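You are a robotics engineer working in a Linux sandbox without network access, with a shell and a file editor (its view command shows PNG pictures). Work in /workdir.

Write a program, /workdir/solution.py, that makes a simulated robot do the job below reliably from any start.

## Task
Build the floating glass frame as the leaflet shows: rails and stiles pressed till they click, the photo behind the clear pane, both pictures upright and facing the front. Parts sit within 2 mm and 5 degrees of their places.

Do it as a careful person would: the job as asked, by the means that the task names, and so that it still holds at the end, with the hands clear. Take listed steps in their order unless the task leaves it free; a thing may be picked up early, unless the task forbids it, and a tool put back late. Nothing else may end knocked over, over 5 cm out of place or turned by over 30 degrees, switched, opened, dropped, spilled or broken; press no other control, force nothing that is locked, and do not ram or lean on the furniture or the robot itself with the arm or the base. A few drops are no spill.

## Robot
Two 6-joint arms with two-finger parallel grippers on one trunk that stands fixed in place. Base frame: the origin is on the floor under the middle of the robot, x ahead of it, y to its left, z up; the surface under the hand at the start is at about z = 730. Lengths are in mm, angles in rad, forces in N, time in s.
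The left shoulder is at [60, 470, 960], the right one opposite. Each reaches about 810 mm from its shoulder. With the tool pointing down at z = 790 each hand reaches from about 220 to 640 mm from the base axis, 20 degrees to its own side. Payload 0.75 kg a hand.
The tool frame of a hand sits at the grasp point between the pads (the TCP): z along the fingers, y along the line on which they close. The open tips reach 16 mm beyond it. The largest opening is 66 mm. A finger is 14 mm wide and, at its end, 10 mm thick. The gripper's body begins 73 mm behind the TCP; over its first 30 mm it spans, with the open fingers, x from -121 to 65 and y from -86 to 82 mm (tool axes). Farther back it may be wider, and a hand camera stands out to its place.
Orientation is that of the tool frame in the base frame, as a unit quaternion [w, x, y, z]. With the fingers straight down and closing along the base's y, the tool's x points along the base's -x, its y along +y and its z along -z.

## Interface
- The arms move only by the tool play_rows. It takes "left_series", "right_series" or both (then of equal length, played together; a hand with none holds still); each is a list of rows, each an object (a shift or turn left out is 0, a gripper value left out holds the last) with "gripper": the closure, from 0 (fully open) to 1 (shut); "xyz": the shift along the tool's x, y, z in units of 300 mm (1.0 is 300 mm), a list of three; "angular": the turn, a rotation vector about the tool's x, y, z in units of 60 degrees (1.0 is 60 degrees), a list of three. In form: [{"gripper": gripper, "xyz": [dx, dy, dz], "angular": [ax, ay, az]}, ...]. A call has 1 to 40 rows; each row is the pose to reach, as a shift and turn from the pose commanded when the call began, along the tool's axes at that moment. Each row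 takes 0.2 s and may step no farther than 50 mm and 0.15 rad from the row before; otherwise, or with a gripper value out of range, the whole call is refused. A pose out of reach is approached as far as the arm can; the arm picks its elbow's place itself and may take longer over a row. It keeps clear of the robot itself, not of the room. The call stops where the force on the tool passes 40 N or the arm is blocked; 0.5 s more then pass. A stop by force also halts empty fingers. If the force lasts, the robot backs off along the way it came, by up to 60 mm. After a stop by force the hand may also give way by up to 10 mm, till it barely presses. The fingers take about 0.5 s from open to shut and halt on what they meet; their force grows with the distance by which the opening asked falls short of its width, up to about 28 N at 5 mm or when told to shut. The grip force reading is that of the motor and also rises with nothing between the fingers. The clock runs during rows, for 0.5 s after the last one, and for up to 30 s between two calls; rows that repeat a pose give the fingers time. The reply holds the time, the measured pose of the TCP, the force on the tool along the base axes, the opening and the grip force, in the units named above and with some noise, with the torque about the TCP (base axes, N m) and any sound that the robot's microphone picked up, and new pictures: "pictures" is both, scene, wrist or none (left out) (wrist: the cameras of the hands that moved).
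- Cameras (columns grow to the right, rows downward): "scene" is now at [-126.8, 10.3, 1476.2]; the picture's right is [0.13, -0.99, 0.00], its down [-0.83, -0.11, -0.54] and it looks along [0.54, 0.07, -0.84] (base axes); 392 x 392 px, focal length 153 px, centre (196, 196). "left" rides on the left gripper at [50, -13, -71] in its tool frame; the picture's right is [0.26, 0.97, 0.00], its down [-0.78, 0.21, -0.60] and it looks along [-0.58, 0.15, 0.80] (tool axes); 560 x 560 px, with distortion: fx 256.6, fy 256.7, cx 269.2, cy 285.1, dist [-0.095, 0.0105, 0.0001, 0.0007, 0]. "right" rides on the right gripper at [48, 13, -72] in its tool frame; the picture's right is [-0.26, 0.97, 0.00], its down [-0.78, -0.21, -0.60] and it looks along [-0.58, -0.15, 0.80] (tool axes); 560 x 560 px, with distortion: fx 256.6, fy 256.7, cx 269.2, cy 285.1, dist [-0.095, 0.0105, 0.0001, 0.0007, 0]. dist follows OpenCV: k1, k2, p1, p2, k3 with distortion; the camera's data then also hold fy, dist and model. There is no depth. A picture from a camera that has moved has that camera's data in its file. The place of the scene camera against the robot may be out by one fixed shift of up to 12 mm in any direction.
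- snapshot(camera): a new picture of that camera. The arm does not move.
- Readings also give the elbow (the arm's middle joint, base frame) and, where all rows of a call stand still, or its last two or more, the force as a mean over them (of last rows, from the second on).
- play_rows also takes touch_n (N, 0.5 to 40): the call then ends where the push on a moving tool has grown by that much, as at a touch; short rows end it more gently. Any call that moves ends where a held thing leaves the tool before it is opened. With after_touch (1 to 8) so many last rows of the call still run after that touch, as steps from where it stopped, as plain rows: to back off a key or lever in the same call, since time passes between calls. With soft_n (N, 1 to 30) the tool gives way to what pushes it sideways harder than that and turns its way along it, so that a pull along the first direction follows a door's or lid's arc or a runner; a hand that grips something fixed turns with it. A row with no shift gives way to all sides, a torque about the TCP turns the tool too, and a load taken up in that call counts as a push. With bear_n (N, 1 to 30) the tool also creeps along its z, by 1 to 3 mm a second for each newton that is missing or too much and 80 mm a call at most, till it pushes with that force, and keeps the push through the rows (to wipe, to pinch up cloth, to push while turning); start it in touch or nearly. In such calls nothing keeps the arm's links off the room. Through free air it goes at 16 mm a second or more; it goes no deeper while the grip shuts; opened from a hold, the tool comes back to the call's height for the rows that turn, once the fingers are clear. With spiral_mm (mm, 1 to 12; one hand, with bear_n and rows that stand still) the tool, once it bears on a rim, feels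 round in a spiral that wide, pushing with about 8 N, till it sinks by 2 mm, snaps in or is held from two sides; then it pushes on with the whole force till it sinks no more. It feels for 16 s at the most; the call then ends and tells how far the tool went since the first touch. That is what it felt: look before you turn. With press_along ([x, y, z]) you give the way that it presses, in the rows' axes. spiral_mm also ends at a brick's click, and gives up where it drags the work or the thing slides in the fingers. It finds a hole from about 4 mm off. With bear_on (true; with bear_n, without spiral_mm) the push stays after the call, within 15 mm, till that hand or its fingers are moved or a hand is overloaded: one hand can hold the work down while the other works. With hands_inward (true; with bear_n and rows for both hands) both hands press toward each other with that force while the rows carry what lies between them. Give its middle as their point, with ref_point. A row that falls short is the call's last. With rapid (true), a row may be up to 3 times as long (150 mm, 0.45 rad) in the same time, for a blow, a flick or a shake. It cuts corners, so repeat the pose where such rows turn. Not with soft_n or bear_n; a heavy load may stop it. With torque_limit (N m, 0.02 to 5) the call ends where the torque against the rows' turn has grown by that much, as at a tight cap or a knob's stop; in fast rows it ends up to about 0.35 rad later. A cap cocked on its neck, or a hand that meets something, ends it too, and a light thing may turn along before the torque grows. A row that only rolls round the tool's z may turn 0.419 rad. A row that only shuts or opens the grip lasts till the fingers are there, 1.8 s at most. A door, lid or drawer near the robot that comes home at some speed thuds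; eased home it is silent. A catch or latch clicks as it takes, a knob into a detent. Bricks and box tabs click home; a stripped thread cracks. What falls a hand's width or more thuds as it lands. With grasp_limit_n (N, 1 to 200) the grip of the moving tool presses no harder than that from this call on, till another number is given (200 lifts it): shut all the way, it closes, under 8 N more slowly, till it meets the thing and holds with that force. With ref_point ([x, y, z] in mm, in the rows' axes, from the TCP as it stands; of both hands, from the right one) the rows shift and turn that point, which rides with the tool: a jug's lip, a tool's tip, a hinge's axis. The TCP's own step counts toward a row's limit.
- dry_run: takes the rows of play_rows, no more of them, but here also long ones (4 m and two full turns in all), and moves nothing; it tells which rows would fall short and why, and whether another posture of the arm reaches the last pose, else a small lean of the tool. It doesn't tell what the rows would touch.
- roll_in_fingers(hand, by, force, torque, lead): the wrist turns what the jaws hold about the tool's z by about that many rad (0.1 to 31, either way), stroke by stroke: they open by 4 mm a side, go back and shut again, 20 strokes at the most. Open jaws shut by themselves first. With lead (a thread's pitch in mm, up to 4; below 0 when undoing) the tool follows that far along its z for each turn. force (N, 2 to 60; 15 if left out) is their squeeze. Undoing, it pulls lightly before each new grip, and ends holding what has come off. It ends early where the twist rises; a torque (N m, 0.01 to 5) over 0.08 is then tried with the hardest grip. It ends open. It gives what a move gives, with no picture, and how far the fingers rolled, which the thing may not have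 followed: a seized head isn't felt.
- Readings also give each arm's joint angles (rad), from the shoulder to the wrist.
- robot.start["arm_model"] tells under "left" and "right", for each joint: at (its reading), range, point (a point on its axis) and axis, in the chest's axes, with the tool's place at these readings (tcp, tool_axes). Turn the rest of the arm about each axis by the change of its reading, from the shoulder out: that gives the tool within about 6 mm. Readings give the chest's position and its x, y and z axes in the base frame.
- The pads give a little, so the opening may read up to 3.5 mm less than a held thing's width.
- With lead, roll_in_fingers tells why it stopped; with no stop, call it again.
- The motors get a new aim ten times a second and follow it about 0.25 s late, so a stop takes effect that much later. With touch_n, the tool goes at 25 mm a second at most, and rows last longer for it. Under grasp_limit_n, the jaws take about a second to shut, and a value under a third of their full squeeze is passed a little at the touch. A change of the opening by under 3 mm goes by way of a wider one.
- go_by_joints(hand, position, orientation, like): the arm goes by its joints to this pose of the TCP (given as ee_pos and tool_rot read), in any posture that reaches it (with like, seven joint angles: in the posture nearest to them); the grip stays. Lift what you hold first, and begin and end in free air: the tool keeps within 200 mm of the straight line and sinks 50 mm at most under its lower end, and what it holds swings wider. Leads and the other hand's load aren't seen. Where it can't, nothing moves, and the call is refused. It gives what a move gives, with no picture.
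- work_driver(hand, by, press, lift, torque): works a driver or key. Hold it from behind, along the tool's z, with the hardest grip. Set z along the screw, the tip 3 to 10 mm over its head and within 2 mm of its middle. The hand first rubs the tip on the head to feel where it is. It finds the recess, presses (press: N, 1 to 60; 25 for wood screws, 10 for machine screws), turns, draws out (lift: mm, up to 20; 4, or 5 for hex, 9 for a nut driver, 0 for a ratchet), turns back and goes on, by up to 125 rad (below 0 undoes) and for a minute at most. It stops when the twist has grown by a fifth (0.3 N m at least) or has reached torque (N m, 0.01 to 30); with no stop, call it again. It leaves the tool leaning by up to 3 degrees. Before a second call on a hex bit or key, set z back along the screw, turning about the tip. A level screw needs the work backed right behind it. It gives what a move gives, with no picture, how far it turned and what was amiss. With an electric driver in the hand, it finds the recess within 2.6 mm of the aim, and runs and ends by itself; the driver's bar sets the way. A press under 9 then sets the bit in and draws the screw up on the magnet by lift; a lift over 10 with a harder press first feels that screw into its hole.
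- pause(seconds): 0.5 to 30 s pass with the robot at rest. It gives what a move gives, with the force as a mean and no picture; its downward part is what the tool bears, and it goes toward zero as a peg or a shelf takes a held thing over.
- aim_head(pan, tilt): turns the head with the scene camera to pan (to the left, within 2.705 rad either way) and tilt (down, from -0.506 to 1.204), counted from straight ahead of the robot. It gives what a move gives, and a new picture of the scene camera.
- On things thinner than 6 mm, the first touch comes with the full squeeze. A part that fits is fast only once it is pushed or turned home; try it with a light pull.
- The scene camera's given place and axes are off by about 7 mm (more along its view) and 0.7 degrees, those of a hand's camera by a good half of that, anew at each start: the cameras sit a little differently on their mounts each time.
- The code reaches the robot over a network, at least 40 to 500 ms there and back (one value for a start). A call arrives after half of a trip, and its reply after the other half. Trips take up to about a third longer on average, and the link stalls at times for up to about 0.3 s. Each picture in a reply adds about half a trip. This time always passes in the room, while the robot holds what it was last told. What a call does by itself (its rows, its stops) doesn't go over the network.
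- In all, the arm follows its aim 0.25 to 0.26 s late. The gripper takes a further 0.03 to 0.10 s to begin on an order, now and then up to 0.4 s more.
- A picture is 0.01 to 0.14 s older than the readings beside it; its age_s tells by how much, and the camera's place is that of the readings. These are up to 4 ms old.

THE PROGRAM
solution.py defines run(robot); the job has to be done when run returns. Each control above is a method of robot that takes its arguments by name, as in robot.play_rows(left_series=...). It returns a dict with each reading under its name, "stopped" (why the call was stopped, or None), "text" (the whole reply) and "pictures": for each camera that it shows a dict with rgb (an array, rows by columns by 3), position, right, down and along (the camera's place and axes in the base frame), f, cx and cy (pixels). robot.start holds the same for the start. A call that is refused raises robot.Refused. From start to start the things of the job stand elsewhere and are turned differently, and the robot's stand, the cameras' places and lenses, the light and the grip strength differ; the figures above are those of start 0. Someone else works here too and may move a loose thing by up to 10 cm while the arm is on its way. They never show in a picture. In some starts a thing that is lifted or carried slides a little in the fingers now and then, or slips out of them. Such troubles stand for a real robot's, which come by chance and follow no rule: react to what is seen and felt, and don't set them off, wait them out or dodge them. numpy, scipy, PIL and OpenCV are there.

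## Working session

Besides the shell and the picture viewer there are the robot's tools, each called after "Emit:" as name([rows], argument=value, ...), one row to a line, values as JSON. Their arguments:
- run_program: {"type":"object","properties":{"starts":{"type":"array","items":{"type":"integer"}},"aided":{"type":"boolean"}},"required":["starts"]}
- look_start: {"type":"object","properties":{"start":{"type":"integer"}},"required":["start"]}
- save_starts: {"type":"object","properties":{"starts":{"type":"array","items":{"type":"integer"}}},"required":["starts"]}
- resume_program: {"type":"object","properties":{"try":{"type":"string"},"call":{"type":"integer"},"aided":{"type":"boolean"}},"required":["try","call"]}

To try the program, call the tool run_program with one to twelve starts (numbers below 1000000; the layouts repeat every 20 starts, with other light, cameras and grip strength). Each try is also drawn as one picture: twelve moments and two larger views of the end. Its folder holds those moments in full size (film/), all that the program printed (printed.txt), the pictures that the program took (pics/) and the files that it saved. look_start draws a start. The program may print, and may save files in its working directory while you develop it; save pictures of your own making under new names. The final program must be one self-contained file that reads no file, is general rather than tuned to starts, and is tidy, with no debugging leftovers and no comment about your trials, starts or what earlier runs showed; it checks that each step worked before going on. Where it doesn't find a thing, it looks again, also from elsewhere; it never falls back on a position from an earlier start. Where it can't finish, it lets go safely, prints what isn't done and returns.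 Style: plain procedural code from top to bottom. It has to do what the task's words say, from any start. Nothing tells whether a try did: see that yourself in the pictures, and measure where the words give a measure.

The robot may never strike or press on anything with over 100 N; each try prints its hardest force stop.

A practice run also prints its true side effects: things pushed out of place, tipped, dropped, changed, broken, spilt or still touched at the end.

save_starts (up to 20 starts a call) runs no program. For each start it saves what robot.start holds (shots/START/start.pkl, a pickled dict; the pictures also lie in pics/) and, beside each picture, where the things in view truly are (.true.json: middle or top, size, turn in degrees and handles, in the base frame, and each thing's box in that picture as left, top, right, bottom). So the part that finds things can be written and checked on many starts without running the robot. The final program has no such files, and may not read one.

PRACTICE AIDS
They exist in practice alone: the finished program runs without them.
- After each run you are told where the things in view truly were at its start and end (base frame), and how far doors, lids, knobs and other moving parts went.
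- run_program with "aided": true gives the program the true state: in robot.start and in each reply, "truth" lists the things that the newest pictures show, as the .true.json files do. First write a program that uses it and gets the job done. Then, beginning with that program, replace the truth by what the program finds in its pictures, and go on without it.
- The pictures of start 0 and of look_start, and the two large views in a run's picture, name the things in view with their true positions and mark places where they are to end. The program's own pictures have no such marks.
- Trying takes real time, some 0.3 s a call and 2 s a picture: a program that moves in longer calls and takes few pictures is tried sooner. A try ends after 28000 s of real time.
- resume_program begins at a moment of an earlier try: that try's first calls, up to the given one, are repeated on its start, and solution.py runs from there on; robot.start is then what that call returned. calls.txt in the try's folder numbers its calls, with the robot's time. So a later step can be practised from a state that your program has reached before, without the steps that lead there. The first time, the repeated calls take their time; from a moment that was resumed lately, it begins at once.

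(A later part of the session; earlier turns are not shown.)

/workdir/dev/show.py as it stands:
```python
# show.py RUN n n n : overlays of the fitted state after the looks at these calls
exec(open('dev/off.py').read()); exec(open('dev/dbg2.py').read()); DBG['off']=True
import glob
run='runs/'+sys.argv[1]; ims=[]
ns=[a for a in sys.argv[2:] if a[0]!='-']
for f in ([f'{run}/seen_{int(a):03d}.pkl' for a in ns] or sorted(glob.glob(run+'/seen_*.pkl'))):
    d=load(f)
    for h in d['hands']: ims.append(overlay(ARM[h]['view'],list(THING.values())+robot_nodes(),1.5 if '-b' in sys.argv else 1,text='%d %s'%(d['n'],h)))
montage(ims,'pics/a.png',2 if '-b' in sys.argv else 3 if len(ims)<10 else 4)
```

View /workdir/pics/a.png

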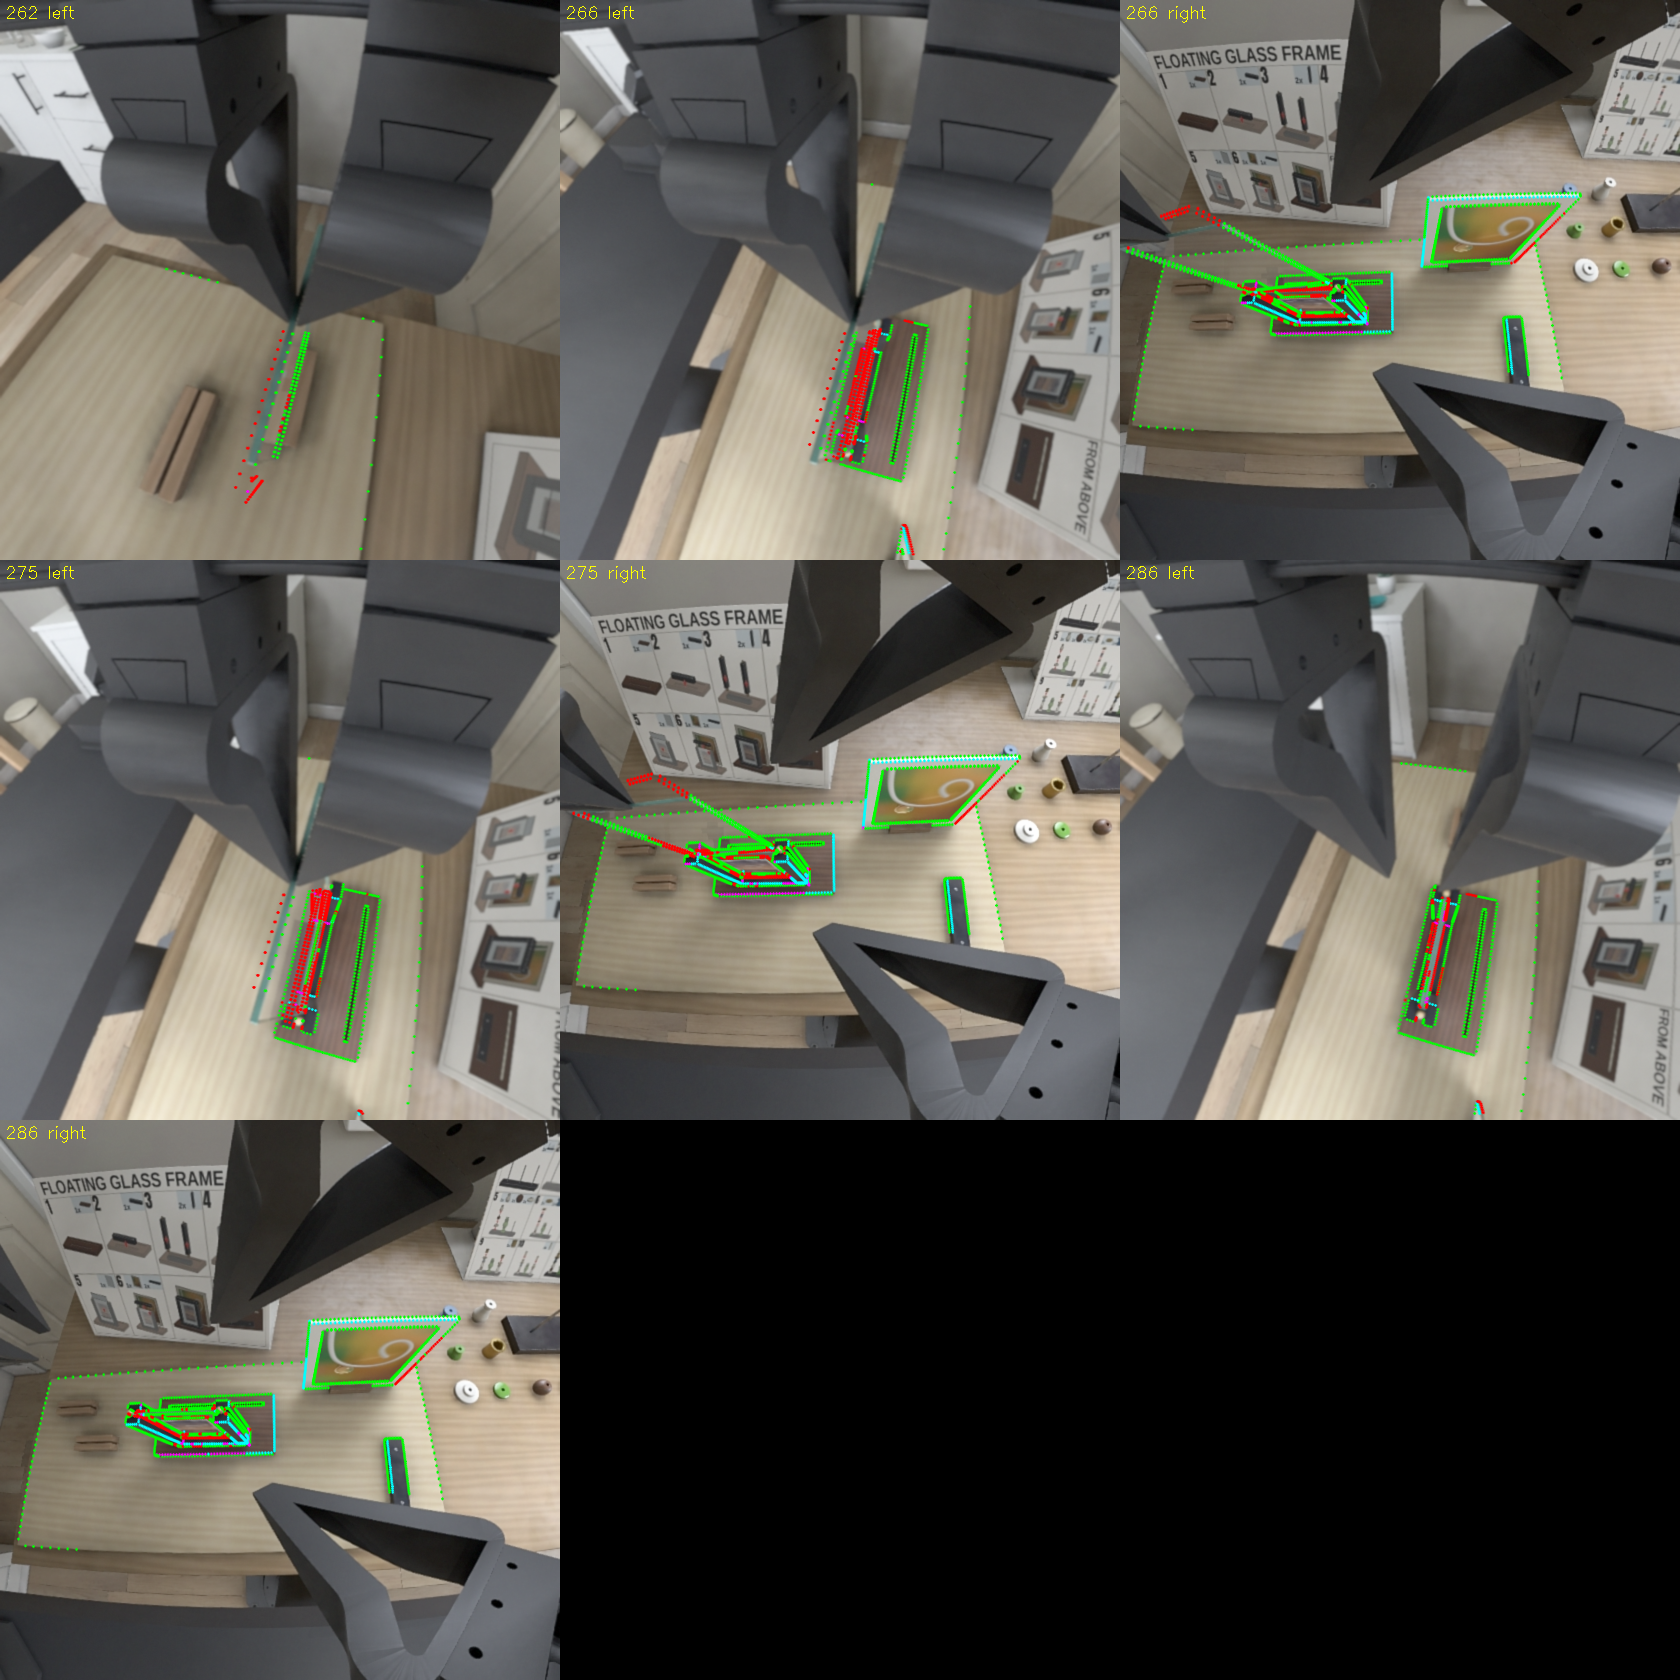

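```bash
cd /workdir && ./ph 035_start154 "clear pane"; grep -nE "PRINT|DONE" runs/035_start154/log.txt | cut -c1-150 | tail -16; n=$(grep "DONE photo" runs/035_start154/log.txt | sed -E 's/^\[([0-9]+) .*/\1/'); W=250 ./lg 035_start154 $n $((n+45)) 'innov|miss \['
```

```text
185BEGIN 208BEGIN 210BEGIN 212BEGIN 214BEGIN 216BEGIN 218BEGIN 220BEGIN 
134:[58 217s] PRINT The bottom rail is in its place.
212:[89 303s] DONE first stile [-0.03  0.11  0.46  0.03 -0.06 -0.31] clicks 2
214:[89 303s] PRINT The first stile is in its place.
295:[121 382s] DONE second stile [ 0.   -0.24  0.31  0.04 -0.03  0.2 ] clicks 3
297:[121 382s] PRINT The second stile is in its place.
431:[176 487s] DONE photo pane [-0.35 -0.15  0.25 -0.19 -0.92  0.72] clicks 3
433:[176 487s] PRINT The photo pane is in its place.
515:[206 597s] PRINT the clear pane does not show in the fingers; trying again
520:[208 611s] PRINT the grip on the clear pane does not suit its place; trying again
525:[210 614s] PRINT the grip on the clear pane does not suit its place; trying again
530:[212 617s] PRINT the grip on the clear pane does not suit its place; trying again
535:[214 620s] PRINT the grip on the clear pane does not suit its place; trying again
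540:[216 622s] PRINT the grip on the clear pane does not suit its place; trying again
545:[218 625s] PRINT the grip on the clear pane does not suit its place; trying again
550:[220 628s] PRINT the grip on the clear pane does not suit its place; trying again
551:[220 628s] PRINT Giving up: the clear pane could not be fitted. Not fitted: clear pane, top rail, backdrop.
[176 487s] LOOK ['left', 'right'] ['photo pane'] 1.4s plinth 161/174 board 45/58 photo 660/832(361/469) clear 161/189 backdr 309/313 bottom 60/63 first 152/194 second 232/238 top ra 60/61
[176 487s] photo pane moved [-0.35 -0.15 0.25 -0.19 -0.92 0.72] at [-24.6 -0.15 12.25 -0.19 -0.92 0.72] sd [0.16 0.2 0.16 0.1 0.07 0.09]
[176 487s] RESULT let_go photo pane None
[176 487s] DONE photo pane [-0.35 -0.15 0.25 -0.19 -0.92 0.72] clicks 3
[176 487s] CHECKPOINT in photo pane
[176 487s] PRINT The photo pane is in its place.
[176 487s] PLAN clear pane left cost 0.8 pad [0. 0. 134.] dir [0. -0.74 -0.67] camx [0. -0.67 0.74] stop None 3.7s
[177 494s] l 1 at [448.49 -32.01 941.62] F [2.7, -1.9, -0.4] op 20.5 
[178 502s] l 35 at [519.01 279.24 903.28] F [-0.2, -0.5, 0.2] op 20.5 
[179 502s] LOOK ['left'] ['clear pane'] 1.2s plinth 152/175 board 26/26 clear 140/244(130/130) bottom 19/24 first 84/86 second 7/10
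[179 502s] board moved [0.24 1.45 -0.01 -0. 0. -0.19] at [-44.47 6.12 -19.78 -0.02 -0.01 -0.34] sd [0.5 0.61 0.05 0.01 0.01 0.13]
[179 502s] clear pane moved [0.31 0.22 -0.16 0. -0.28 -0.09] at [52.91 305.67 -15.93 -0.02 -2.38 -0.25] sd [0.4 0.76 0.28 0.1 0.15 0.13]
[180 505s] l 3 at [521.16 274.27 896.56] F [-5.4, 0.9, 0.9] op 20.5 
[181 507s] l 6 at [521.49 256.22 879.03] F [-3.2, 0.6, 0.6] op 20.5 
[182 507s] LOOK ['left'] ['clear pane'] 0.6s plinth 133/146 board 23/23 photo 3/11 clear 188/314(132/146) bottom 18/40 first 69/72 second 0/7
[182 507s] clear pane moved [0.11 0.36 -0.12 0.01 -0.06 0.14] at [52.73 306.32 -16.06 -0.02 -2.44 -0.02] sd [0.36 0.32 0.27 0.09 0.13 0.11]
[183 510s] l 1 at [522.1 256.39 879.57] F [-2.1, 0.6, -0.6] op 2.8 
[184 512s] l 8 at [520.8 256.53 911.65] F [-0.2, -0.1, -2.2] op 2.8 
[185 512s] LOOK ['left'] ['clear pane'] 6.3s plinth 160/185 board 20/20 clear 86/182(76/76) bottom 19/24 first 108/111 second 11/14
[185 512s] clear pane moved [0. 0. 0. 0. 0. 0.] at [51.23 306.28 15.42 -0.14 -2.03 -0.02] sd [1.5 1.5 1.5 2. 2. 2.]
[185 512s] LOOK ['left'] ['clear pane'] 0.9s plinth 160/185 board 20/20 clear 16/20(12/12) bottom 19/24 first 108/111 second 11/14
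[185 512s] clear pane moved [-7.2 3.46 -3.08 -2.78 2.69 0.09] at [45.52 379.77 19.04 15.8 0.75 -3.89] sd [4.1 4.45 2.04 2.69 1.63 0.87]
[185 512s] CHECKPOINT held clear pane
[185 512s] BEGIN carry_over clear pane
[186 540s] r 19 at [321.39 -436.64 1089.71] F [-1.0, 0.0, -4.5] op 66.1 
[187 545s] l 18 at [441.4 -64.41 1095.57] F [3.0, -2.7, 0.8] op 2.8 
[188 562s] r 25 at [384.4 -122.62 1122.91] F [-2.9, -3.3, -2.2] op 66.1 
[190 562s] LOOK ['left', 'right'] ['clear pane'] 7.8s plinth 188/210 board 43/43 photo 87/175 clear 230/338(128/128) backdr 213/215 bottom 10/20 first 56/107 second 50/53 top ra 68/68
[190 562s] board moved [-0.91 -1.67 1.02 -0.14 0.12 0.13] at [-45.46 4.53 -18.76 -0.17 0.11 -0.04] sd [1.89 1.8 0.72 0.16 0.24 0.39]
[190 562s] clear pane moved [-3.21 -7.51 6.05 -22.62 -1.47 -5.8] at [-35.18 -12.07 196.21 -32.98 -2.75 -5.67] sd [2.07 4.57 4.97 2.27 0.67 0.46]
[190 562s] REL clear pane low [-1.8 -20.7 155.7] z [155.9 212.5 212.7] rot [-33. -2.8 -5.7] plinth [474.2 -60.1]
[190 562s] RESULT carry_over clear pane None
[190 562s] BEGIN enter clear pane
[191 575s] l 21 at [451.23 -111.38 1069.13] F [-3.4, 4.7, -3.3] op 2.8 
[193 575s] LOOK ['left', 'right'] ['clear pane'] 2.6s plinth 176/192 board 50/51 photo 79/169 clear 149/256(123/138) backdr 361/363 bottom 12/21 first 51/108 second 26/30 top ra 209/216
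[193 575s] board moved [1.18 -0.83 -1.31 0.08 0.09 -0.09] at [-44.28 3.7 -20.07 -0.09 0.19 -0.13] sd [1.33 0.88 0.81 0.14 0.26 0.26]
[193 575s] clear pane moved [2.86 -8.17 0.73 -4.32 1.2 -2.3] at [-32.23 -15.63 180.79 -14.77 1.3 -2.57] sd [1.78 2.4 4.59 1.51 0.76 0.45]
[193 575s] REL clear pane low [-2.3 -17.5 155.4] z [155.4 182.2 182.2] rot [-14.8 1.3 -2.6] plinth [474.2 -60.1]
[194 582s] l 9 at [451.41 -114.22 1057.59] F [4.9, -6.3, 2.3] op 2.8 
[195 583s] l 4 at [446.13 -112.87 1065.62] F [2.2, -2.4, -0.1] op 2.8 
[196 585s] l 4 at [450.21 -114.79 1053.43] F [6.7, -8.1, 5.9] op 2.8 
[197 587s] l 5 at [447.78 -112.18 1064.29] F [6.9, -9.8, 2.4] op 2.8 
[198 588s] l 4 at [446.56 -111.85 1065.03] F [-7.4, 7.8, -5.3] op 2.8 
[199 590s] l 4 at [448.74 -113.56 1062.81] F [-5.0, 6.0, -3.7] op 2.8 
[199 590s] HOVER clear pane 6 moves low [-7.6 -10.1 154.6] high [-7.9 -8.1 175.]
[201 590s] LOOK ['left', 'right'] ['clear pane'] 1.2s plinth 139/159 board 51/52 photo 89/167 clear 107/194(98/118) backdr 367/369 bottom 9/22 first 7/61 second 36/38 top ra 204/216
[201 590s] clear pane moved [1.69 -3.37 4.5 -0.5 0.58 -0.85] at [-32.81 -12.28 181.1 -11.65 0.86 -1.25] sd [1.31 1.72 3.96 1.3 0.79 0.41]
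[201 590s] REL clear pane low [-4. -13.4 158.5] z [158.5 179.7 179.7] rot [-11.6 0.9 -1.2] plinth [474.2 -60.1]
[202 594s] l 5 at [449.01 -110.34 1053.3] F [5.2, -6.3, 1.5] op 2.8 
[203 595s] l 4 at [444.95 -110.37 1055.32] F [-3.7, 6.8, -4.6] op 2.8 
[204 597s] l 4 at [446.44 -111.33 1057.36] F [-5.1, 6.0, -2.1] op 2.8 
[204 597s] HOVER clear pane 3 moves low [-8.7 -9.5 154.5] high [-9.1 -7.5 175.]
[206 597s] LOOK ['left', 'right'] ['clear pane'] 4.5s plinth 134/159 board 51/53 photo 91/186 clear 45/138(44/67) backdr 377/379 bottom 8/21 first 10/60 second 46/48 top ra 207/216
[206 597s] clear pane moved [0. 0. 0. 0. 0. 0.] at [-35.41 -8. 176.47 -11.28 0.7 -0.28] sd [1.31 1.72 3.96 1.3 0.79 0.41]
[206 597s] LOOK ['left', 'right'] ['clear pane'] 0.5s plinth 125/144 board 52/54 photo 108/196 clear 98/166(84/90) backdr 377/379 bottom 7/17 first 10/56 second 50/53 top ra 207/216
[206 597s] clear pane moved [-0.14 0.79 0. -3.31 0.79 -0.64] at [-26.25 -44.01 170.17 -42. -1.83 0.4] sd [0.71 1.53 1.55 1.17 0.84 0.28]
[206 597s] PRINT the clear pane does not show in the fingers; trying again
[207 610s] l 3 at [449.06 -111.68 1055.78] F [0.8, -0.7, -0.2] op 2.8 
[208 611s] r 3 at [387.73 -123.75 1126.14] F [0.6, -0.6, 1.0] op 66.1 
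[208 611s] CHECKPOINT held clear pane
[208 611s] BEGIN carry_over clear pane
[208 611s] PRINT the grip on the clear pane does not suit its place; trying again
[209 613s] l 3 at [451.38 -112.11 1054.17] F [0.1, -1.2, -0.3] op 2.8 
[210 614s] r 3 at [387.53 -122.86 1127.23] F [-3.1, -2.6, -2.9] op 66.1 
[210 614s] CHECKPOINT held clear pane
[210 614s] BEGIN carry_over clear pane
[210 614s] PRINT the grip on the clear pane does not suit its place; trying again
[211 615s] l 3 at [453.41 -112.36 1053.27] F [2.8, -3.6, 3.5] op 2.8 
[212 617s] r 3 at [388.04 -121.96 1128.71] F [-0.9, -1.5, -1.1] op 66.1 
[212 617s] CHECKPOINT held clear pane
[212 617s] BEGIN carry_over clear pane
[212 617s] PRINT the grip on the clear pane does not suit its place; trying again
[213 618s] l 3 at [455.36 -113.39 1056.22] F [1.2, -1.2, 0.6] op 2.8 
[214 620s] r 3 at [388.05 -121.16 1129.39] F [0.2, -1.5, -0.9] op 66.1 
[214 620s] CHECKPOINT held clear pane
[214 620s] BEGIN carry_over clear pane
[214 620s] PRINT the grip on the clear pane does not suit its place; trying again
[215 621s] l 3 at [456.16 -114.1 1056.21] F [-3.3, 4.1, -2.3] op 2.8 
[216 622s] r 3 at [388.36 -121.25 1129.68] F [-1.8, -2.3, -3.0] op 66.1 
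[216 622s] CHECKPOINT held clear pane
[216 622s] BEGIN carry_over clear pane
[216 622s] PRINT the grip on the clear pane does not suit its place; trying again
[217 624s] l 3 at [458.49 -114.65 1057.39] F [4.1, -2.9, 2.4] op 2.8 
[218 625s] r 3 at [389.06 -121.46 1130.15] F [-1.4, -2.8, -2.9] op 66.0 
[218 625s] CHECKPOINT held clear pane
[218 625s] BEGIN carry_over clear pane
[218 625s] PRINT the grip on the clear pane does not suit its place; trying again
[219 626s] l 3 at [459.39 -114.88 1058.1] F [-7.3, 8.5, -4.3] op 2.8 
[220 628s] r 3 at [389.46 -121.55 1130.64] F [0.0, -1.0, -0.6] op 66.1 
[220 628s] CHECKPOINT held clear pane
[220 628s] BEGIN carry_over clear pane
[220 628s] PRINT the grip on the clear pane does not suit its place; trying again
[220 628s] PRINT Giving up: the clear pane could not be fitted. Not fitted: clear pane, top rail, backdrop.
[221 632s] l 16 at [531.06 172.43 895.02] F [1.4, -3.7, 4.4] op 2.8 
```

```bash
cd /workdir && grep -nE "PRINT|DONE" runs/035_start136/log.txt | cut -c1-150 | head; n=$(grep "DONE bottom" runs/035_start136/log.txt | sed -E 's/^\[([0-9]+) .*/\1/'); W=250 ./lg 035_start136 $n $((n+40)) 'miss \['
```

```text
109:[45 131s] DONE bottom rail [ 0.04  0.07  0.16  0.06  0.01 -0.02] clicks 1
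111:[45 131s] PRINT The bottom rail is in its place.
130:[53 158s] PRINT the first stile is not between the fingers; trying again
191:[85 506s] PRINT not all rails and stiles are to be found; trying again
253:[116 892s] PRINT not all rails and stiles are to be found; trying again
305:[130 1057s] PRINT ke_view(call("snapshot", camera=hand)["pictures"][hand], ARM[hand]["camera"])
[45 131s] LOOK ['left', 'right'] ['bottom rail'] 0.9s plinth 375/380 board 42/42 photo 69/80 clear 86/86 bottom 313/336(50/51) second 4/4
[45 131s] innov l [0.02 0. -0.4 0.05 -0.02 0.1] sd [0.27 0.26 0.14 0.08 0.08 0.09]
[45 131s] innov r [0.01 0.11 0.13 0. -0.01 -0.03] sd [0.22 0.21 0.22 0.05 0.06 0.06]
[45 131s] bottom rail moved [0.04 0.07 0.16 0.06 0.01 -0.02] at [-25.96 0.07 -6.84 0.06 0.01 -0.02] sd [0.09 0.14 0.13 0.06 0.08 0.08]
[45 131s] RESULT let_go bottom rail None
[45 131s] DONE bottom rail [0.04 0.07 0.16 0.06 0.01 -0.02] clicks 1
[45 131s] CHECKPOINT in bottom rail
[45 131s] PRINT The bottom rail is in its place.
[45 131s] PLAN first stile right cost 1.3 pad [0. 0. 24.] dir [-1. 0. 0.] camx [0. -0. 1.] stop [-124.33 -120.35 -6. -66.44 -71.06 -66.44] 6.0s
[46 139s] r 1 at [448.09 -6.75 853.66] F [0.4, -0.1, 1.4] op 36.0 
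[47 145s] r 21 at [446.53 -201.9 795.09] F [-2.4, -1.3, -0.5] op 36.0 
[48 145s] LOOK ['right'] ['first stile'] 3.4s board 16/16 backdr 32/32 first 35/62(6/6) second 16/16 top ra 37/54
[48 145s] innov r [0.99 1.03 0.98 0.63 -0.11 -0.36] sd [1.02 1.04 0.4 0.18 0.25 0.3]
[48 145s] board moved [1.01 0.75 -0.01 0. 0. 0.22] at [-48.73 -1.08 -20. 0. 0. 0.14] sd [0.96 1.03 0.1 0.02 0.02 0.28]
[48 145s] first stile moved [-0. 6.84 6.37 0.26 0. 0.] at [-76.56 -290.96 -6. 36.49 -84.53 36.49] sd [0.06 0.98 1.05 0.33 0.01 0.01]
[49 150s] r 3 at [439.35 -201.27 787.03] F [2.4, 1.1, 1.3] op 36.0 
[50 152s] r 6 at [442.89 -204.19 771.74] F [0.3, -1.7, 7.0] op 36.3 
[51 152s] LOOK ['right'] ['first stile'] 3.3s board 14/14 backdr 1/1 first 18/49(4/7) top ra 24/32
[51 152s] innov r [0. 0. 0. 0. 0. 0.] sd [0.61 0.61 0.33 0.16 0.19 0.19]
[51 152s] first stile moved [0. 0. 0. 0. 0. 0.] at [-76.56 -290.96 -6. 36.49 -84.53 36.49] sd [0.06 0.98 1.05 0.33 0.01 0.01]
[52 156s] r 1 at [442.78 -203.88 771.74] F [-0.4, -1.2, 5.3] op 36.2 
[53 158s] r 7 at [439.19 -204.3 798.17] F [-0.5, -0.3, -1.7] op 36.2 
[53 158s] PRINT the first stile is not between the fingers; trying again
[54 159s] l 3 at [502.8 116.46 814.16] F [-2.8, 2.0, -2.2] op 44.9 
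[55 160s] r 3 at [439.4 -204.1 798.67] F [1.6, 0.5, -1.5] op 36.2 
[57 162s] r 1 at [439.1 -204. 798.97] F [2.3, 1.5, -0.4] op 66.2 
[58 169s] r 10 at [402.92 -269.3 999.49] F [1.7, 0.8, 0.5] op 66.2 
[59 169s] LOOK ['right'] () 0.5s plinth 275/279 board 16/16 backdr 132/132 bottom 148/148 second 192/192 top ra 47/97
[59 169s] innov r [0.04 -0.67 0.44 -0.14 -0.04 0.11] sd [0.49 0.76 0.59 0.13 0.08 0.1]
[60 199s] r 5 at [425. -251.97 972.61] F [-0.4, 0.6, 0.2] op 66.2 
[61 199s] LOOK ['right'] () 0.4s plinth 279/289 board 44/44 backdr 145/145 bottom 156/156 second 166/166 top ra 40/84
[61 199s] innov r [0.13 -1.11 -0.03 0.09 0. -0.08] sd [0.39 0.62 0.59 0.12 0.07 0.09]
[61 199s] second stile moved [0. 0.34 -1.5 0.22 -0. -0.] at [-38.95 -181.1 -6. 1.81 -89.99 1.81] sd [0.07 0.38 0.36 0.24 0.01 0.01]
[62 224s] r 7 at [421.98 -274.29 1005.79] F [2.3, 3.1, 0.0] op 66.2 
[63 224s] LOOK ['right'] () 0.5s plinth 261/269 board 28/28 backdr 147/147 bottom 147/149 second 183/183 top ra 91/108
[63 224s] innov r [-0.06 -0.46 -0.12 0.02 -0.13 0.09] sd [0.37 0.56 0.45 0.1 0.06 0.08]
[64 255s] r 5 at [418.41 -245.22 967.] F [0.8, 1.5, 1.3] op 66.2 
[65 255s] LOOK ['right'] () 0.5s plinth 264/281 board 43/43 backdr 133/133 bottom 151/151 second 192/192 top ra 54/108
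[65 255s] innov r [0.53 -0.42 -0.06 0.03 0.13 -0.13] sd [0.32 0.46 0.41 0.09 0.06 0.08]
[66 285s] r 5 at [413.54 -268.82 1009.51] F [-0.8, -0.1, -1.6] op 66.2 
[67 285s] LOOK ['right'] () 0.4s plinth 268/281 board 30/30 backdr 152/152 bottom 145/149 second 184/184 top ra 66/108
[67 285s] innov r [-0.06 -0.07 -0.02 -0.01 -0.09 0.12] sd [0.32 0.48 0.41 0.09 0.05 0.07]
[68 303s] r 5 at [418.05 -219.75 994.32] F [-2.5, -2.5, -1.1] op 66.2 
[69 303s] LOOK ['right'] () 0.4s plinth 270/280 board 57/57 backdr 147/147 bottom 150/151 second 184/184 top ra 59/108
[69 303s] innov r [0.28 -0.01 -0.46 0.08 0.08 -0.11] sd [0.3 0.44 0.38 0.09 0.05 0.07]
[70 331s] r 5 at [416.32 -197.61 976.66] F [-3.2, -4.2, -1.8] op 66.2 
[71 331s] LOOK ['right'] () 0.4s plinth 276/276 board 40/40 backdr 115/115 bottom 148/148 second 185/186 top ra 55/104
[71 331s] innov r [-0.29 -0.28 0.11 0.01 -0.03 0.03] sd [0.29 0.42 0.37 0.09 0.06 0.07]
[72 352s] r 5 at [421. -195.35 1001.21] F [-3.7, -4.2, -3.1] op 66.2 
[73 352s] LOOK ['right'] () 0.3s plinth 270/270 board 41/41 backdr 200/200 bottom 148/149 second 146/146 top ra 65/88
[73 352s] innov r [-0.17 -0.49 0.17 0.03 0.04 -0.08] sd [0.31 0.46 0.41 0.09 0.05 0.08]
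[74 373s] r 6 at [449.81 -219.88 1004.6] F [-0.2, 0.1, -0.4] op 66.2 
[75 373s] LOOK ['right'] () 0.4s plinth 240/253 board 44/44 backdr 217/217 bottom 153/153 second 139/139 top ra 58/102
[75 373s] innov r [-0.08 -0.4 0.02 -0.02 0. 0.02] sd [0.32 0.46 0.37 0.09 0.05 0.08]
[76 402s] r 6 at [449.68 -230.41 1005.73] F [5.6, 3.6, 1.7] op 66.2 
[77 402s] LOOK ['right'] () 0.5s plinth 235/245 board 41/41 backdr 215/215 bottom 145/145 second 77/77 top ra 62/99
[77 402s] innov r [0.11 0.07 0.13 -0.04 0.1 0.08] sd [0.32 0.46 0.38 0.09 0.06 0.08]
[78 432s] r 6 at [405.28 -233.02 1004.39] F [3.6, 2.6, 0.9] op 66.2 
[79 432s] LOOK ['right'] () 0.4s plinth 274/275 board 44/44 backdr 184/184 bottom 147/147 second 105/105 top ra 38/75
[79 432s] innov r [0.26 -0.02 0.11 -0.07 0.02 0.04] sd [0.34 0.47 0.47 0.09 0.06 0.08]
[80 458s] r 5 at [418.98 -225.47 1005.55] F [-4.0, -2.3, -2.2] op 66.2 
[81 458s] LOOK ['right'] () 0.4s plinth 241/242 board 46/46 backdr 213/213 bottom 146/146 second 119/119 top ra 47/91
[81 458s] innov r [-0.42 0.14 0.01 -0.07 -0.02 0.09] sd [0.3 0.44 0.39 0.09 0.05 0.08]
[82 480s] r 6 at [423.18 -234.55 998.62] F [0.2, 0.0, 0.6] op 66.2 
[83 480s] LOOK ['right'] () 0.4s plinth 223/238 board 44/44 backdr 139/139 bottom 145/148 second 148/148 top ra 40/90
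[83 480s] innov r [0.34 -0.14 -0.25 0.07 0.03 -0.04] sd [0.31 0.41 0.38 0.08 0.05 0.07]
[84 506s] r 7 at [429.12 -223.57 972.59] F [0.2, -0.1, 0.5] op 66.2 
[85 506s] LOOK ['right'] () 0.2s plinth 243/246 board 41/41 backdr 136/136 bottom 149/149 second 111/111 top ra 9/45
[85 506s] innov r [-0.06 -0.24 0.16 0.03 0.07 -0.08] sd [0.3 0.43 0.46 0.09 0.06 0.08]
[85 506s] PRINT not all rails and stiles are to be found; trying again
```

```bash
cd /workdir && W=250 ./lg 035_start136 0 8 'miss \['; ls runs/035_start136/seen_00*; python dev/show.py 035_start136 3 48 51 59 63 85
```

```text
[2 11s] l 15 at [405.8 302.2 970.2] F [-0.8, 0.2, 1.3] op 66.2 
[3 11s] LOOK ['left'] () 1.5s plinth 330/350 board 45/45 photo 460/503 clear 268/299
[3 11s] innov l [-1.56 2.69 1.11 0.43 -2.33 -0.57] sd [0.44 0.91 0.55 0.18 0.1 0.13]
[3 11s] board moved [1.83 0.15 0. -0. 0. -1.07] at [-50.24 -0.62 -20. -0. 0. -0.06] sd [0.71 0.47 0.01 0. 0. 0.16]
[3 11s] photo pane moved [0.29 1.1 0.14 0.04 0. 0.14] at [-30. 240.46 -15.86 0.04 -1.2 0.08] sd [0.4 0.4 0.27 0.09 0.23 0.18]
[4 19s] r 14 at [387.6 -245.4 1012.3] F [0.2, 1.9, -0.5] op 65.9 
[5 19s] LOOK ['right'] () 1.0s plinth 350/350 board 50/51 backdr 213/213
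[5 19s] innov r [-2.82 -5.18 -1.44 0.11 0.64 -2.61] sd [0.73 1.38 0.96 0.24 0.15 0.12]
[6 30s] r 18 at [356.06 -85.03 961.01] F [-0.9, -1.8, -1.3] op 65.9 
[7 30s] LOOK ['right'] () 0.9s plinth 350/350 board 45/45 photo 6/6 clear 171/186 backdr 23/23 first 14/58
[7 30s] innov r [-0.64 -1.74 -2.1 -0.35 0.23 0.16] sd [0.75 0.37 0.36 0.07 0.15 0.08]
[8 38s] r 7 at [340.53 -115.67 986.69] F [3.0, 3.5, -0.2] op 65.9 
runs/035_start136/seen_003.pkl
runs/035_start136/seen_005.pkl
runs/035_start136/seen_007.pkl
runs/035_start136/seen_009.pkl
```

View /workdir/pics/a.png

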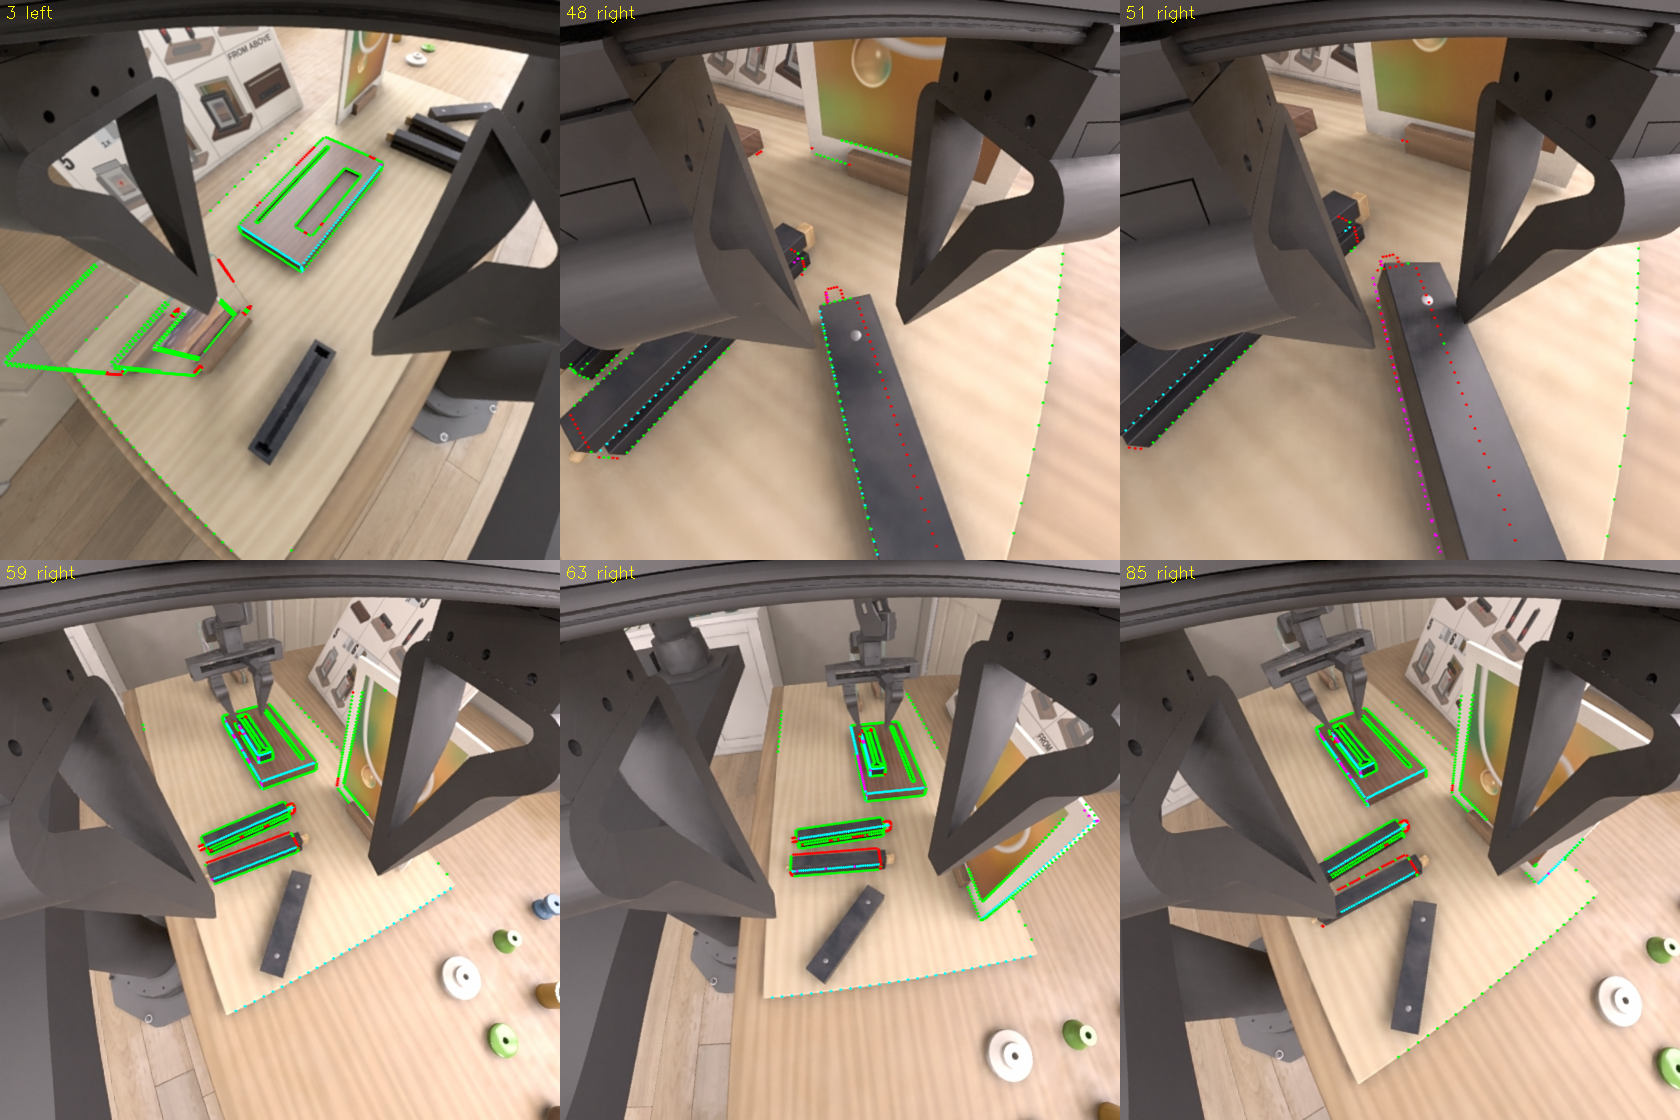

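```bash
cd /workdir && cat dev/off.py; cat dev/c7.py; cat dev/r9.py | head -40; ls dev; ls runs | wc -l; ls runs/*/seen_005.pkl | wc -l
```

```text
# offline helpers: exec(open('dev/off.py').read())
import sys,pickle,time,json
sys.path.append('/workdir'); import build
exec(build.src)
np.set_printoptions(precision=2,suppress=True,linewidth=220)
def tw(T):
    d=twist(T); return np.r_[d[:3],np.degrees(d[3:])].round(2)
def sd(n):
    d=np.sqrt(np.diag(n['cov'])); return np.r_[d[:3],np.degrees(d[3:])].round(2)
def montage(ims,path,w=3):
    ims=list(ims); w=min(w,len(ims))
    ims=[cv2.resize(i,ims[0].shape[1::-1]) for i in ims]
    while len(ims)%w: ims.append(np.zeros_like(ims[0]))
    cv2.imwrite(path,np.vstack([np.hstack(ims[i:i+w]) for i in range(0,len(ims),w)]))
def overlay(view, things, scale=1.5, gamma=0.75, text=''):
    im=np.clip(view['image']-12,0,255)[...,::-1]
    im=(255*(im/255)**gamma).astype(np.uint8)
    im=cv2.resize(im,None,fx=scale,fy=scale,interpolation=cv2.INTER_CUBIC)
    e=visible_edges(view,things)
    if len(e['owner']):
        pl,st=edge_candidates(view,e,3)
        ok=agreement(np.zeros(len(pl)),pl,st,.8).max(1)>.2
        for p,o,s in zip(e['pixels'],ok,e['signed']):
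            q=((p+.5)*scale-.5)*16
            cv2.circle(im,(int(q[0]),int(q[1])),12,((0,255,0) if s else (255,255,0)) if o else ((0,0,255) if s else (255,0,255)),-1,cv2.LINE_AA,4)
    if view['image'].shape[0]>=560:
        R=where(view['node'])[:3,:3]; k=int(np.round(np.degrees(np.arctan2(R[2,0],-R[2,1]))/90))%4
        im=np.ascontiguousarray(np.rot90(im,k))
    cv2.putText(im,text,(5,18),0,0.55,(0,255,255),1)
    return im
# identification offline over the search views of runs: c7.py RUNGLOB [keep]
exec(open('dev/off.py').read()); exec(open('dev/dbg2.py').read()); DBG['off']=True
import glob,collections
_lay=lay;_em=end_misfit; L=[]
def lay(*a):
    r=_lay(*a); L.append('%d/%d/%d'%tuple(r[1][:3])); return r
def end_misfit(*a):
    c=_em(*a); L.append('%.2f'%c); return c
tot=collections.Counter()
for r in sorted(glob.glob('runs/'+sys.argv[1])):
  try: last=int([l for l in open(r+'/states.txt') if 'found' in l][0].split()[0])
  except Exception: last=14
  for f in sorted(glob.glob(r+'/seen_*.pkl')):
    if int(f[-7:-4])>last: break
    d=load(f); v=ARM[d['hands'][0]]['view']
    for n,t in THING.items(): t['shape']=SHAPES[n]
    if len(sys.argv)<3:
        for n in STILES+RAILS: THING.pop(n,None)
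    for p in black_patches(v):
        if apart(where(v['node']),p)[0]>400: continue
        L.clear(); t=time.time(); res=identify(v,p); xy=(inv(where(THING['plinth']))@p)[:2,3]
        true='bottom' if xy[1]>150 else 'top' if xy[1]<-275 else 'first' if xy[1]<-150 else '?'
        got=res[0].split()[0].replace('second','first') if res else None
        tot[true,got if L else 'hidden']+=1
        if L and got!=true: print(r[5:],f[-7:-4],d['hands'][0][0],xy.round(),true,got,L,'%.1fs'%(time.time()-t))
print(tot)
exec(open('dev/off.py').read()); exec(open('dev/dbg2.py').read()); DBG['off']=True
import re,glob,collections
class _Up(pickle.Unpickler):
    def persistent_load(self,p): return SHAPES[p[1]] if p[0]=='s' else None
for r in sorted(glob.glob('runs/027*')+glob.glob('runs/033*')+glob.glob('runs/026*')):
    seq=collections.defaultdict(list)
    for f in sorted(glob.glob(r+'/seen_*.pkl')):
        try: load(f)
        except Exception: continue
        for name in THING:
            if holder(name) and name not in STILES:
                t=THING[name]; seq[name].append((DBG['n'],round(SHAPES[name]['bulk'][0][7,2]-apply(inv(t['T']),[4,0,16])[2])))
    for name,v in seq.items():
        if min(d for _,d in v)<4.5: print(r[-12:],name,' '.join('%d:%d'%x for x in v[:9]))
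a1.py
a2.py
a3.py
a4.py
a5.py
a6.py
a7.py
b1.py
b2.py
c1.py
c10.py
c11.py
c12.py
c2.py
c3.py
c4.py
c5.py
c6.py
c7.py
c8.py
c9.py
d1.py
d2.py
d3.py
dbg.py
dbg2.py
dims.py
e1.py
e2.py
e3.py
e4.py
e5.py
e6.py
e7.py
e8.py
ed.py
fake.py
fing.py
g1.py
g2.py
g3.py
g4.py
g5.py
g6.py
g7.py
g8.py
g9.py
geo.py
kin.py
lib0.py
models.py
mounts.pkl
off.py
plot.py
r1.py
r10.py
r2.py
r3.py
r4.py
r5.py
r6.py
r7.py
r8.py
r9.py
shapes.py
sheet.py
show.py
st1.py
st2.py
st3.py
st4.py
st5.py
st6.py
t1.py
t10.py
t11.py
t12.py
t13.py
t14.py
t15.py
t16.py
t17.py
t18.py
t19.py
t2.py
t3.py
t4.py
t5.py
t6.py
t7.py
t8.py
t9.py
vis.py
zoom.py
163
135
```

```bash
cd /workdir && python dev/show.py 035_start136 5 7 9 -b
```

```text
(no output)
```

View /workdir/pics/a.png

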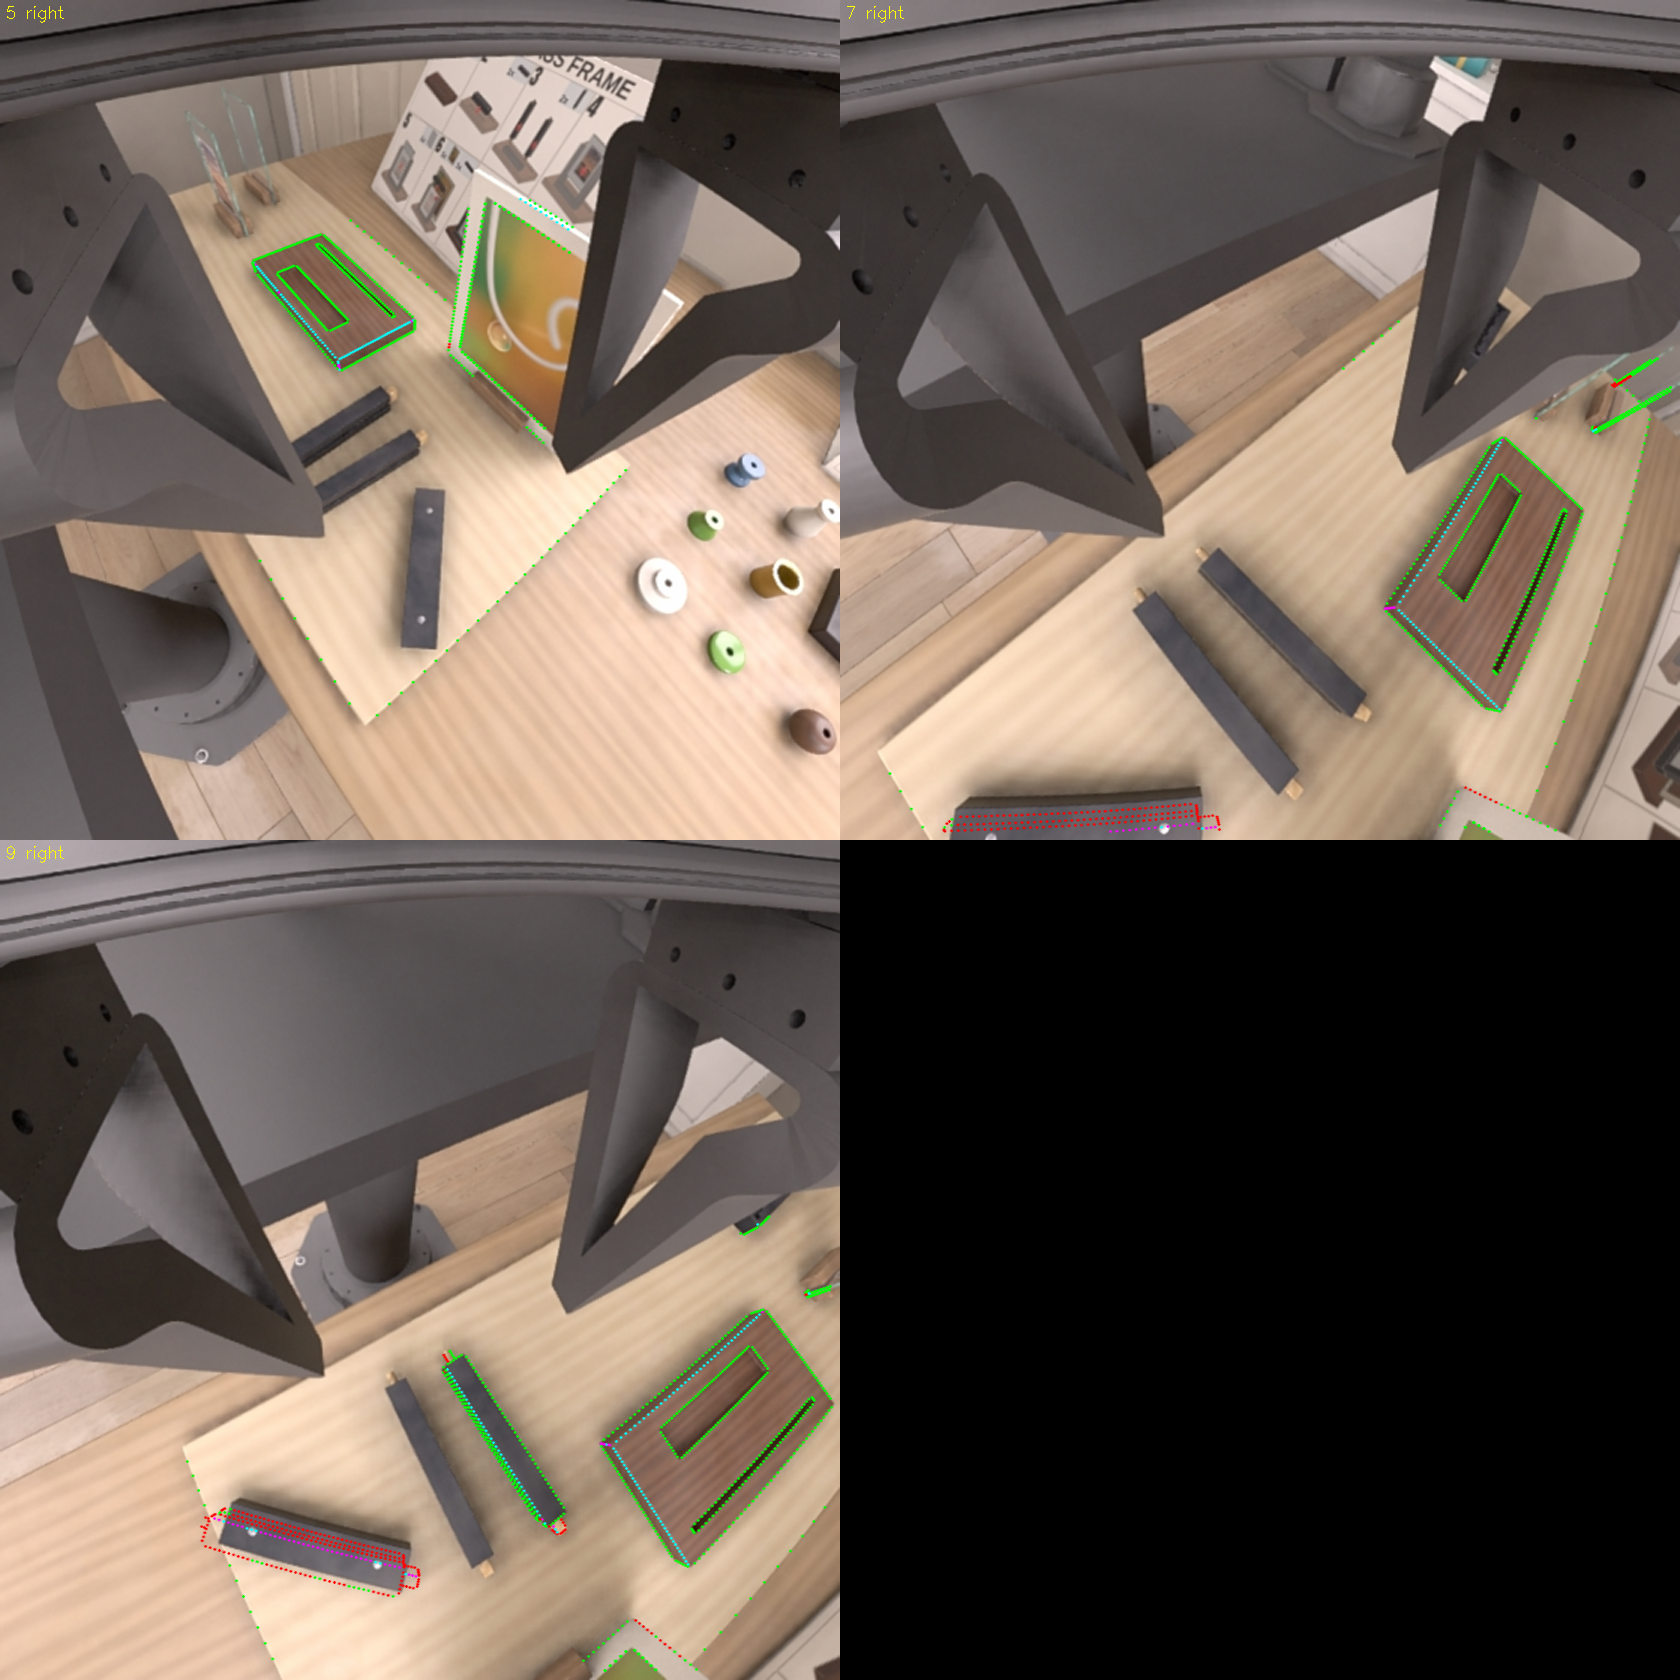

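```bash
cd /workdir && sed -i "s/if int(f\[-7:-4\])>last: break/if int(f[-7:-4])>last or int(f[-7:-4])>12: break/" dev/c7.py && sed -e "s/if L and got!=true:/if L:/" dev/c7.py > dev/c7b.py && python dev/c7b.py 035_start136
```

```text
035_start136 003 l [-142.  242.] bottom bottom ['200/200/200'] 0.8s
035_start136 005 r [-117. -338.] top first ['87/96/191', '47/53/107', '-13.22', '-13.41'] 3.6s
035_start136 007 r [-106. -179.] first first ['129/154/206', '182/182/198', '-13.92', '-14.36'] 3.3s
035_start136 007 r [-118. -235.] first first ['79/109/200', '94/101/108', '-13.75', '-14.52'] 3.3s
035_start136 007 r [-126. -327.] top None ['29/52/119', '91/102/126', '-11.73', '-11.68', '92/103/125', '-11.67', '-11.72', '87/134/174', '84/131/173'] 20.6s
035_start136 009 r [-119. -334.] top None ['73/74/174', '92/161/189', '96/183/209', '66/78/182', '59/80/183'] 9.8s
035_start136 009 r [-107. -178.] first first ['114/133/201', '182/182/201', '-13.82', '-14.18'] 3.0s
035_start136 009 r [-119. -234.] first first ['94/131/200', '93/96/107', '-13.59', '-14.15'] 3.0s
035_start136 011 r [-119. -334.] top None ['66/74/174', '88/140/168', '88/141/170', '58/78/182', '69/81/183'] 13.3s
035_start136 011 r [-107. -182.] first first ['114/144/197', '166/167/197', '-13.63', '-13.99'] 3.2s
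035_start136 011 r [-119. -234.] first first ['71/85/158', '94/96/107', '-13.83', '-14.37'] 3.4s
Counter({('first', 'first'): 6, ('top', None): 3, ('bottom', 'bottom'): 1, ('top', 'first'): 1, ('first', 'hidden'): 1})
```

```bash
cd /workdir && python dev/show.py 035_start154 182 185 190 193 206
```

```text
(no output)
```

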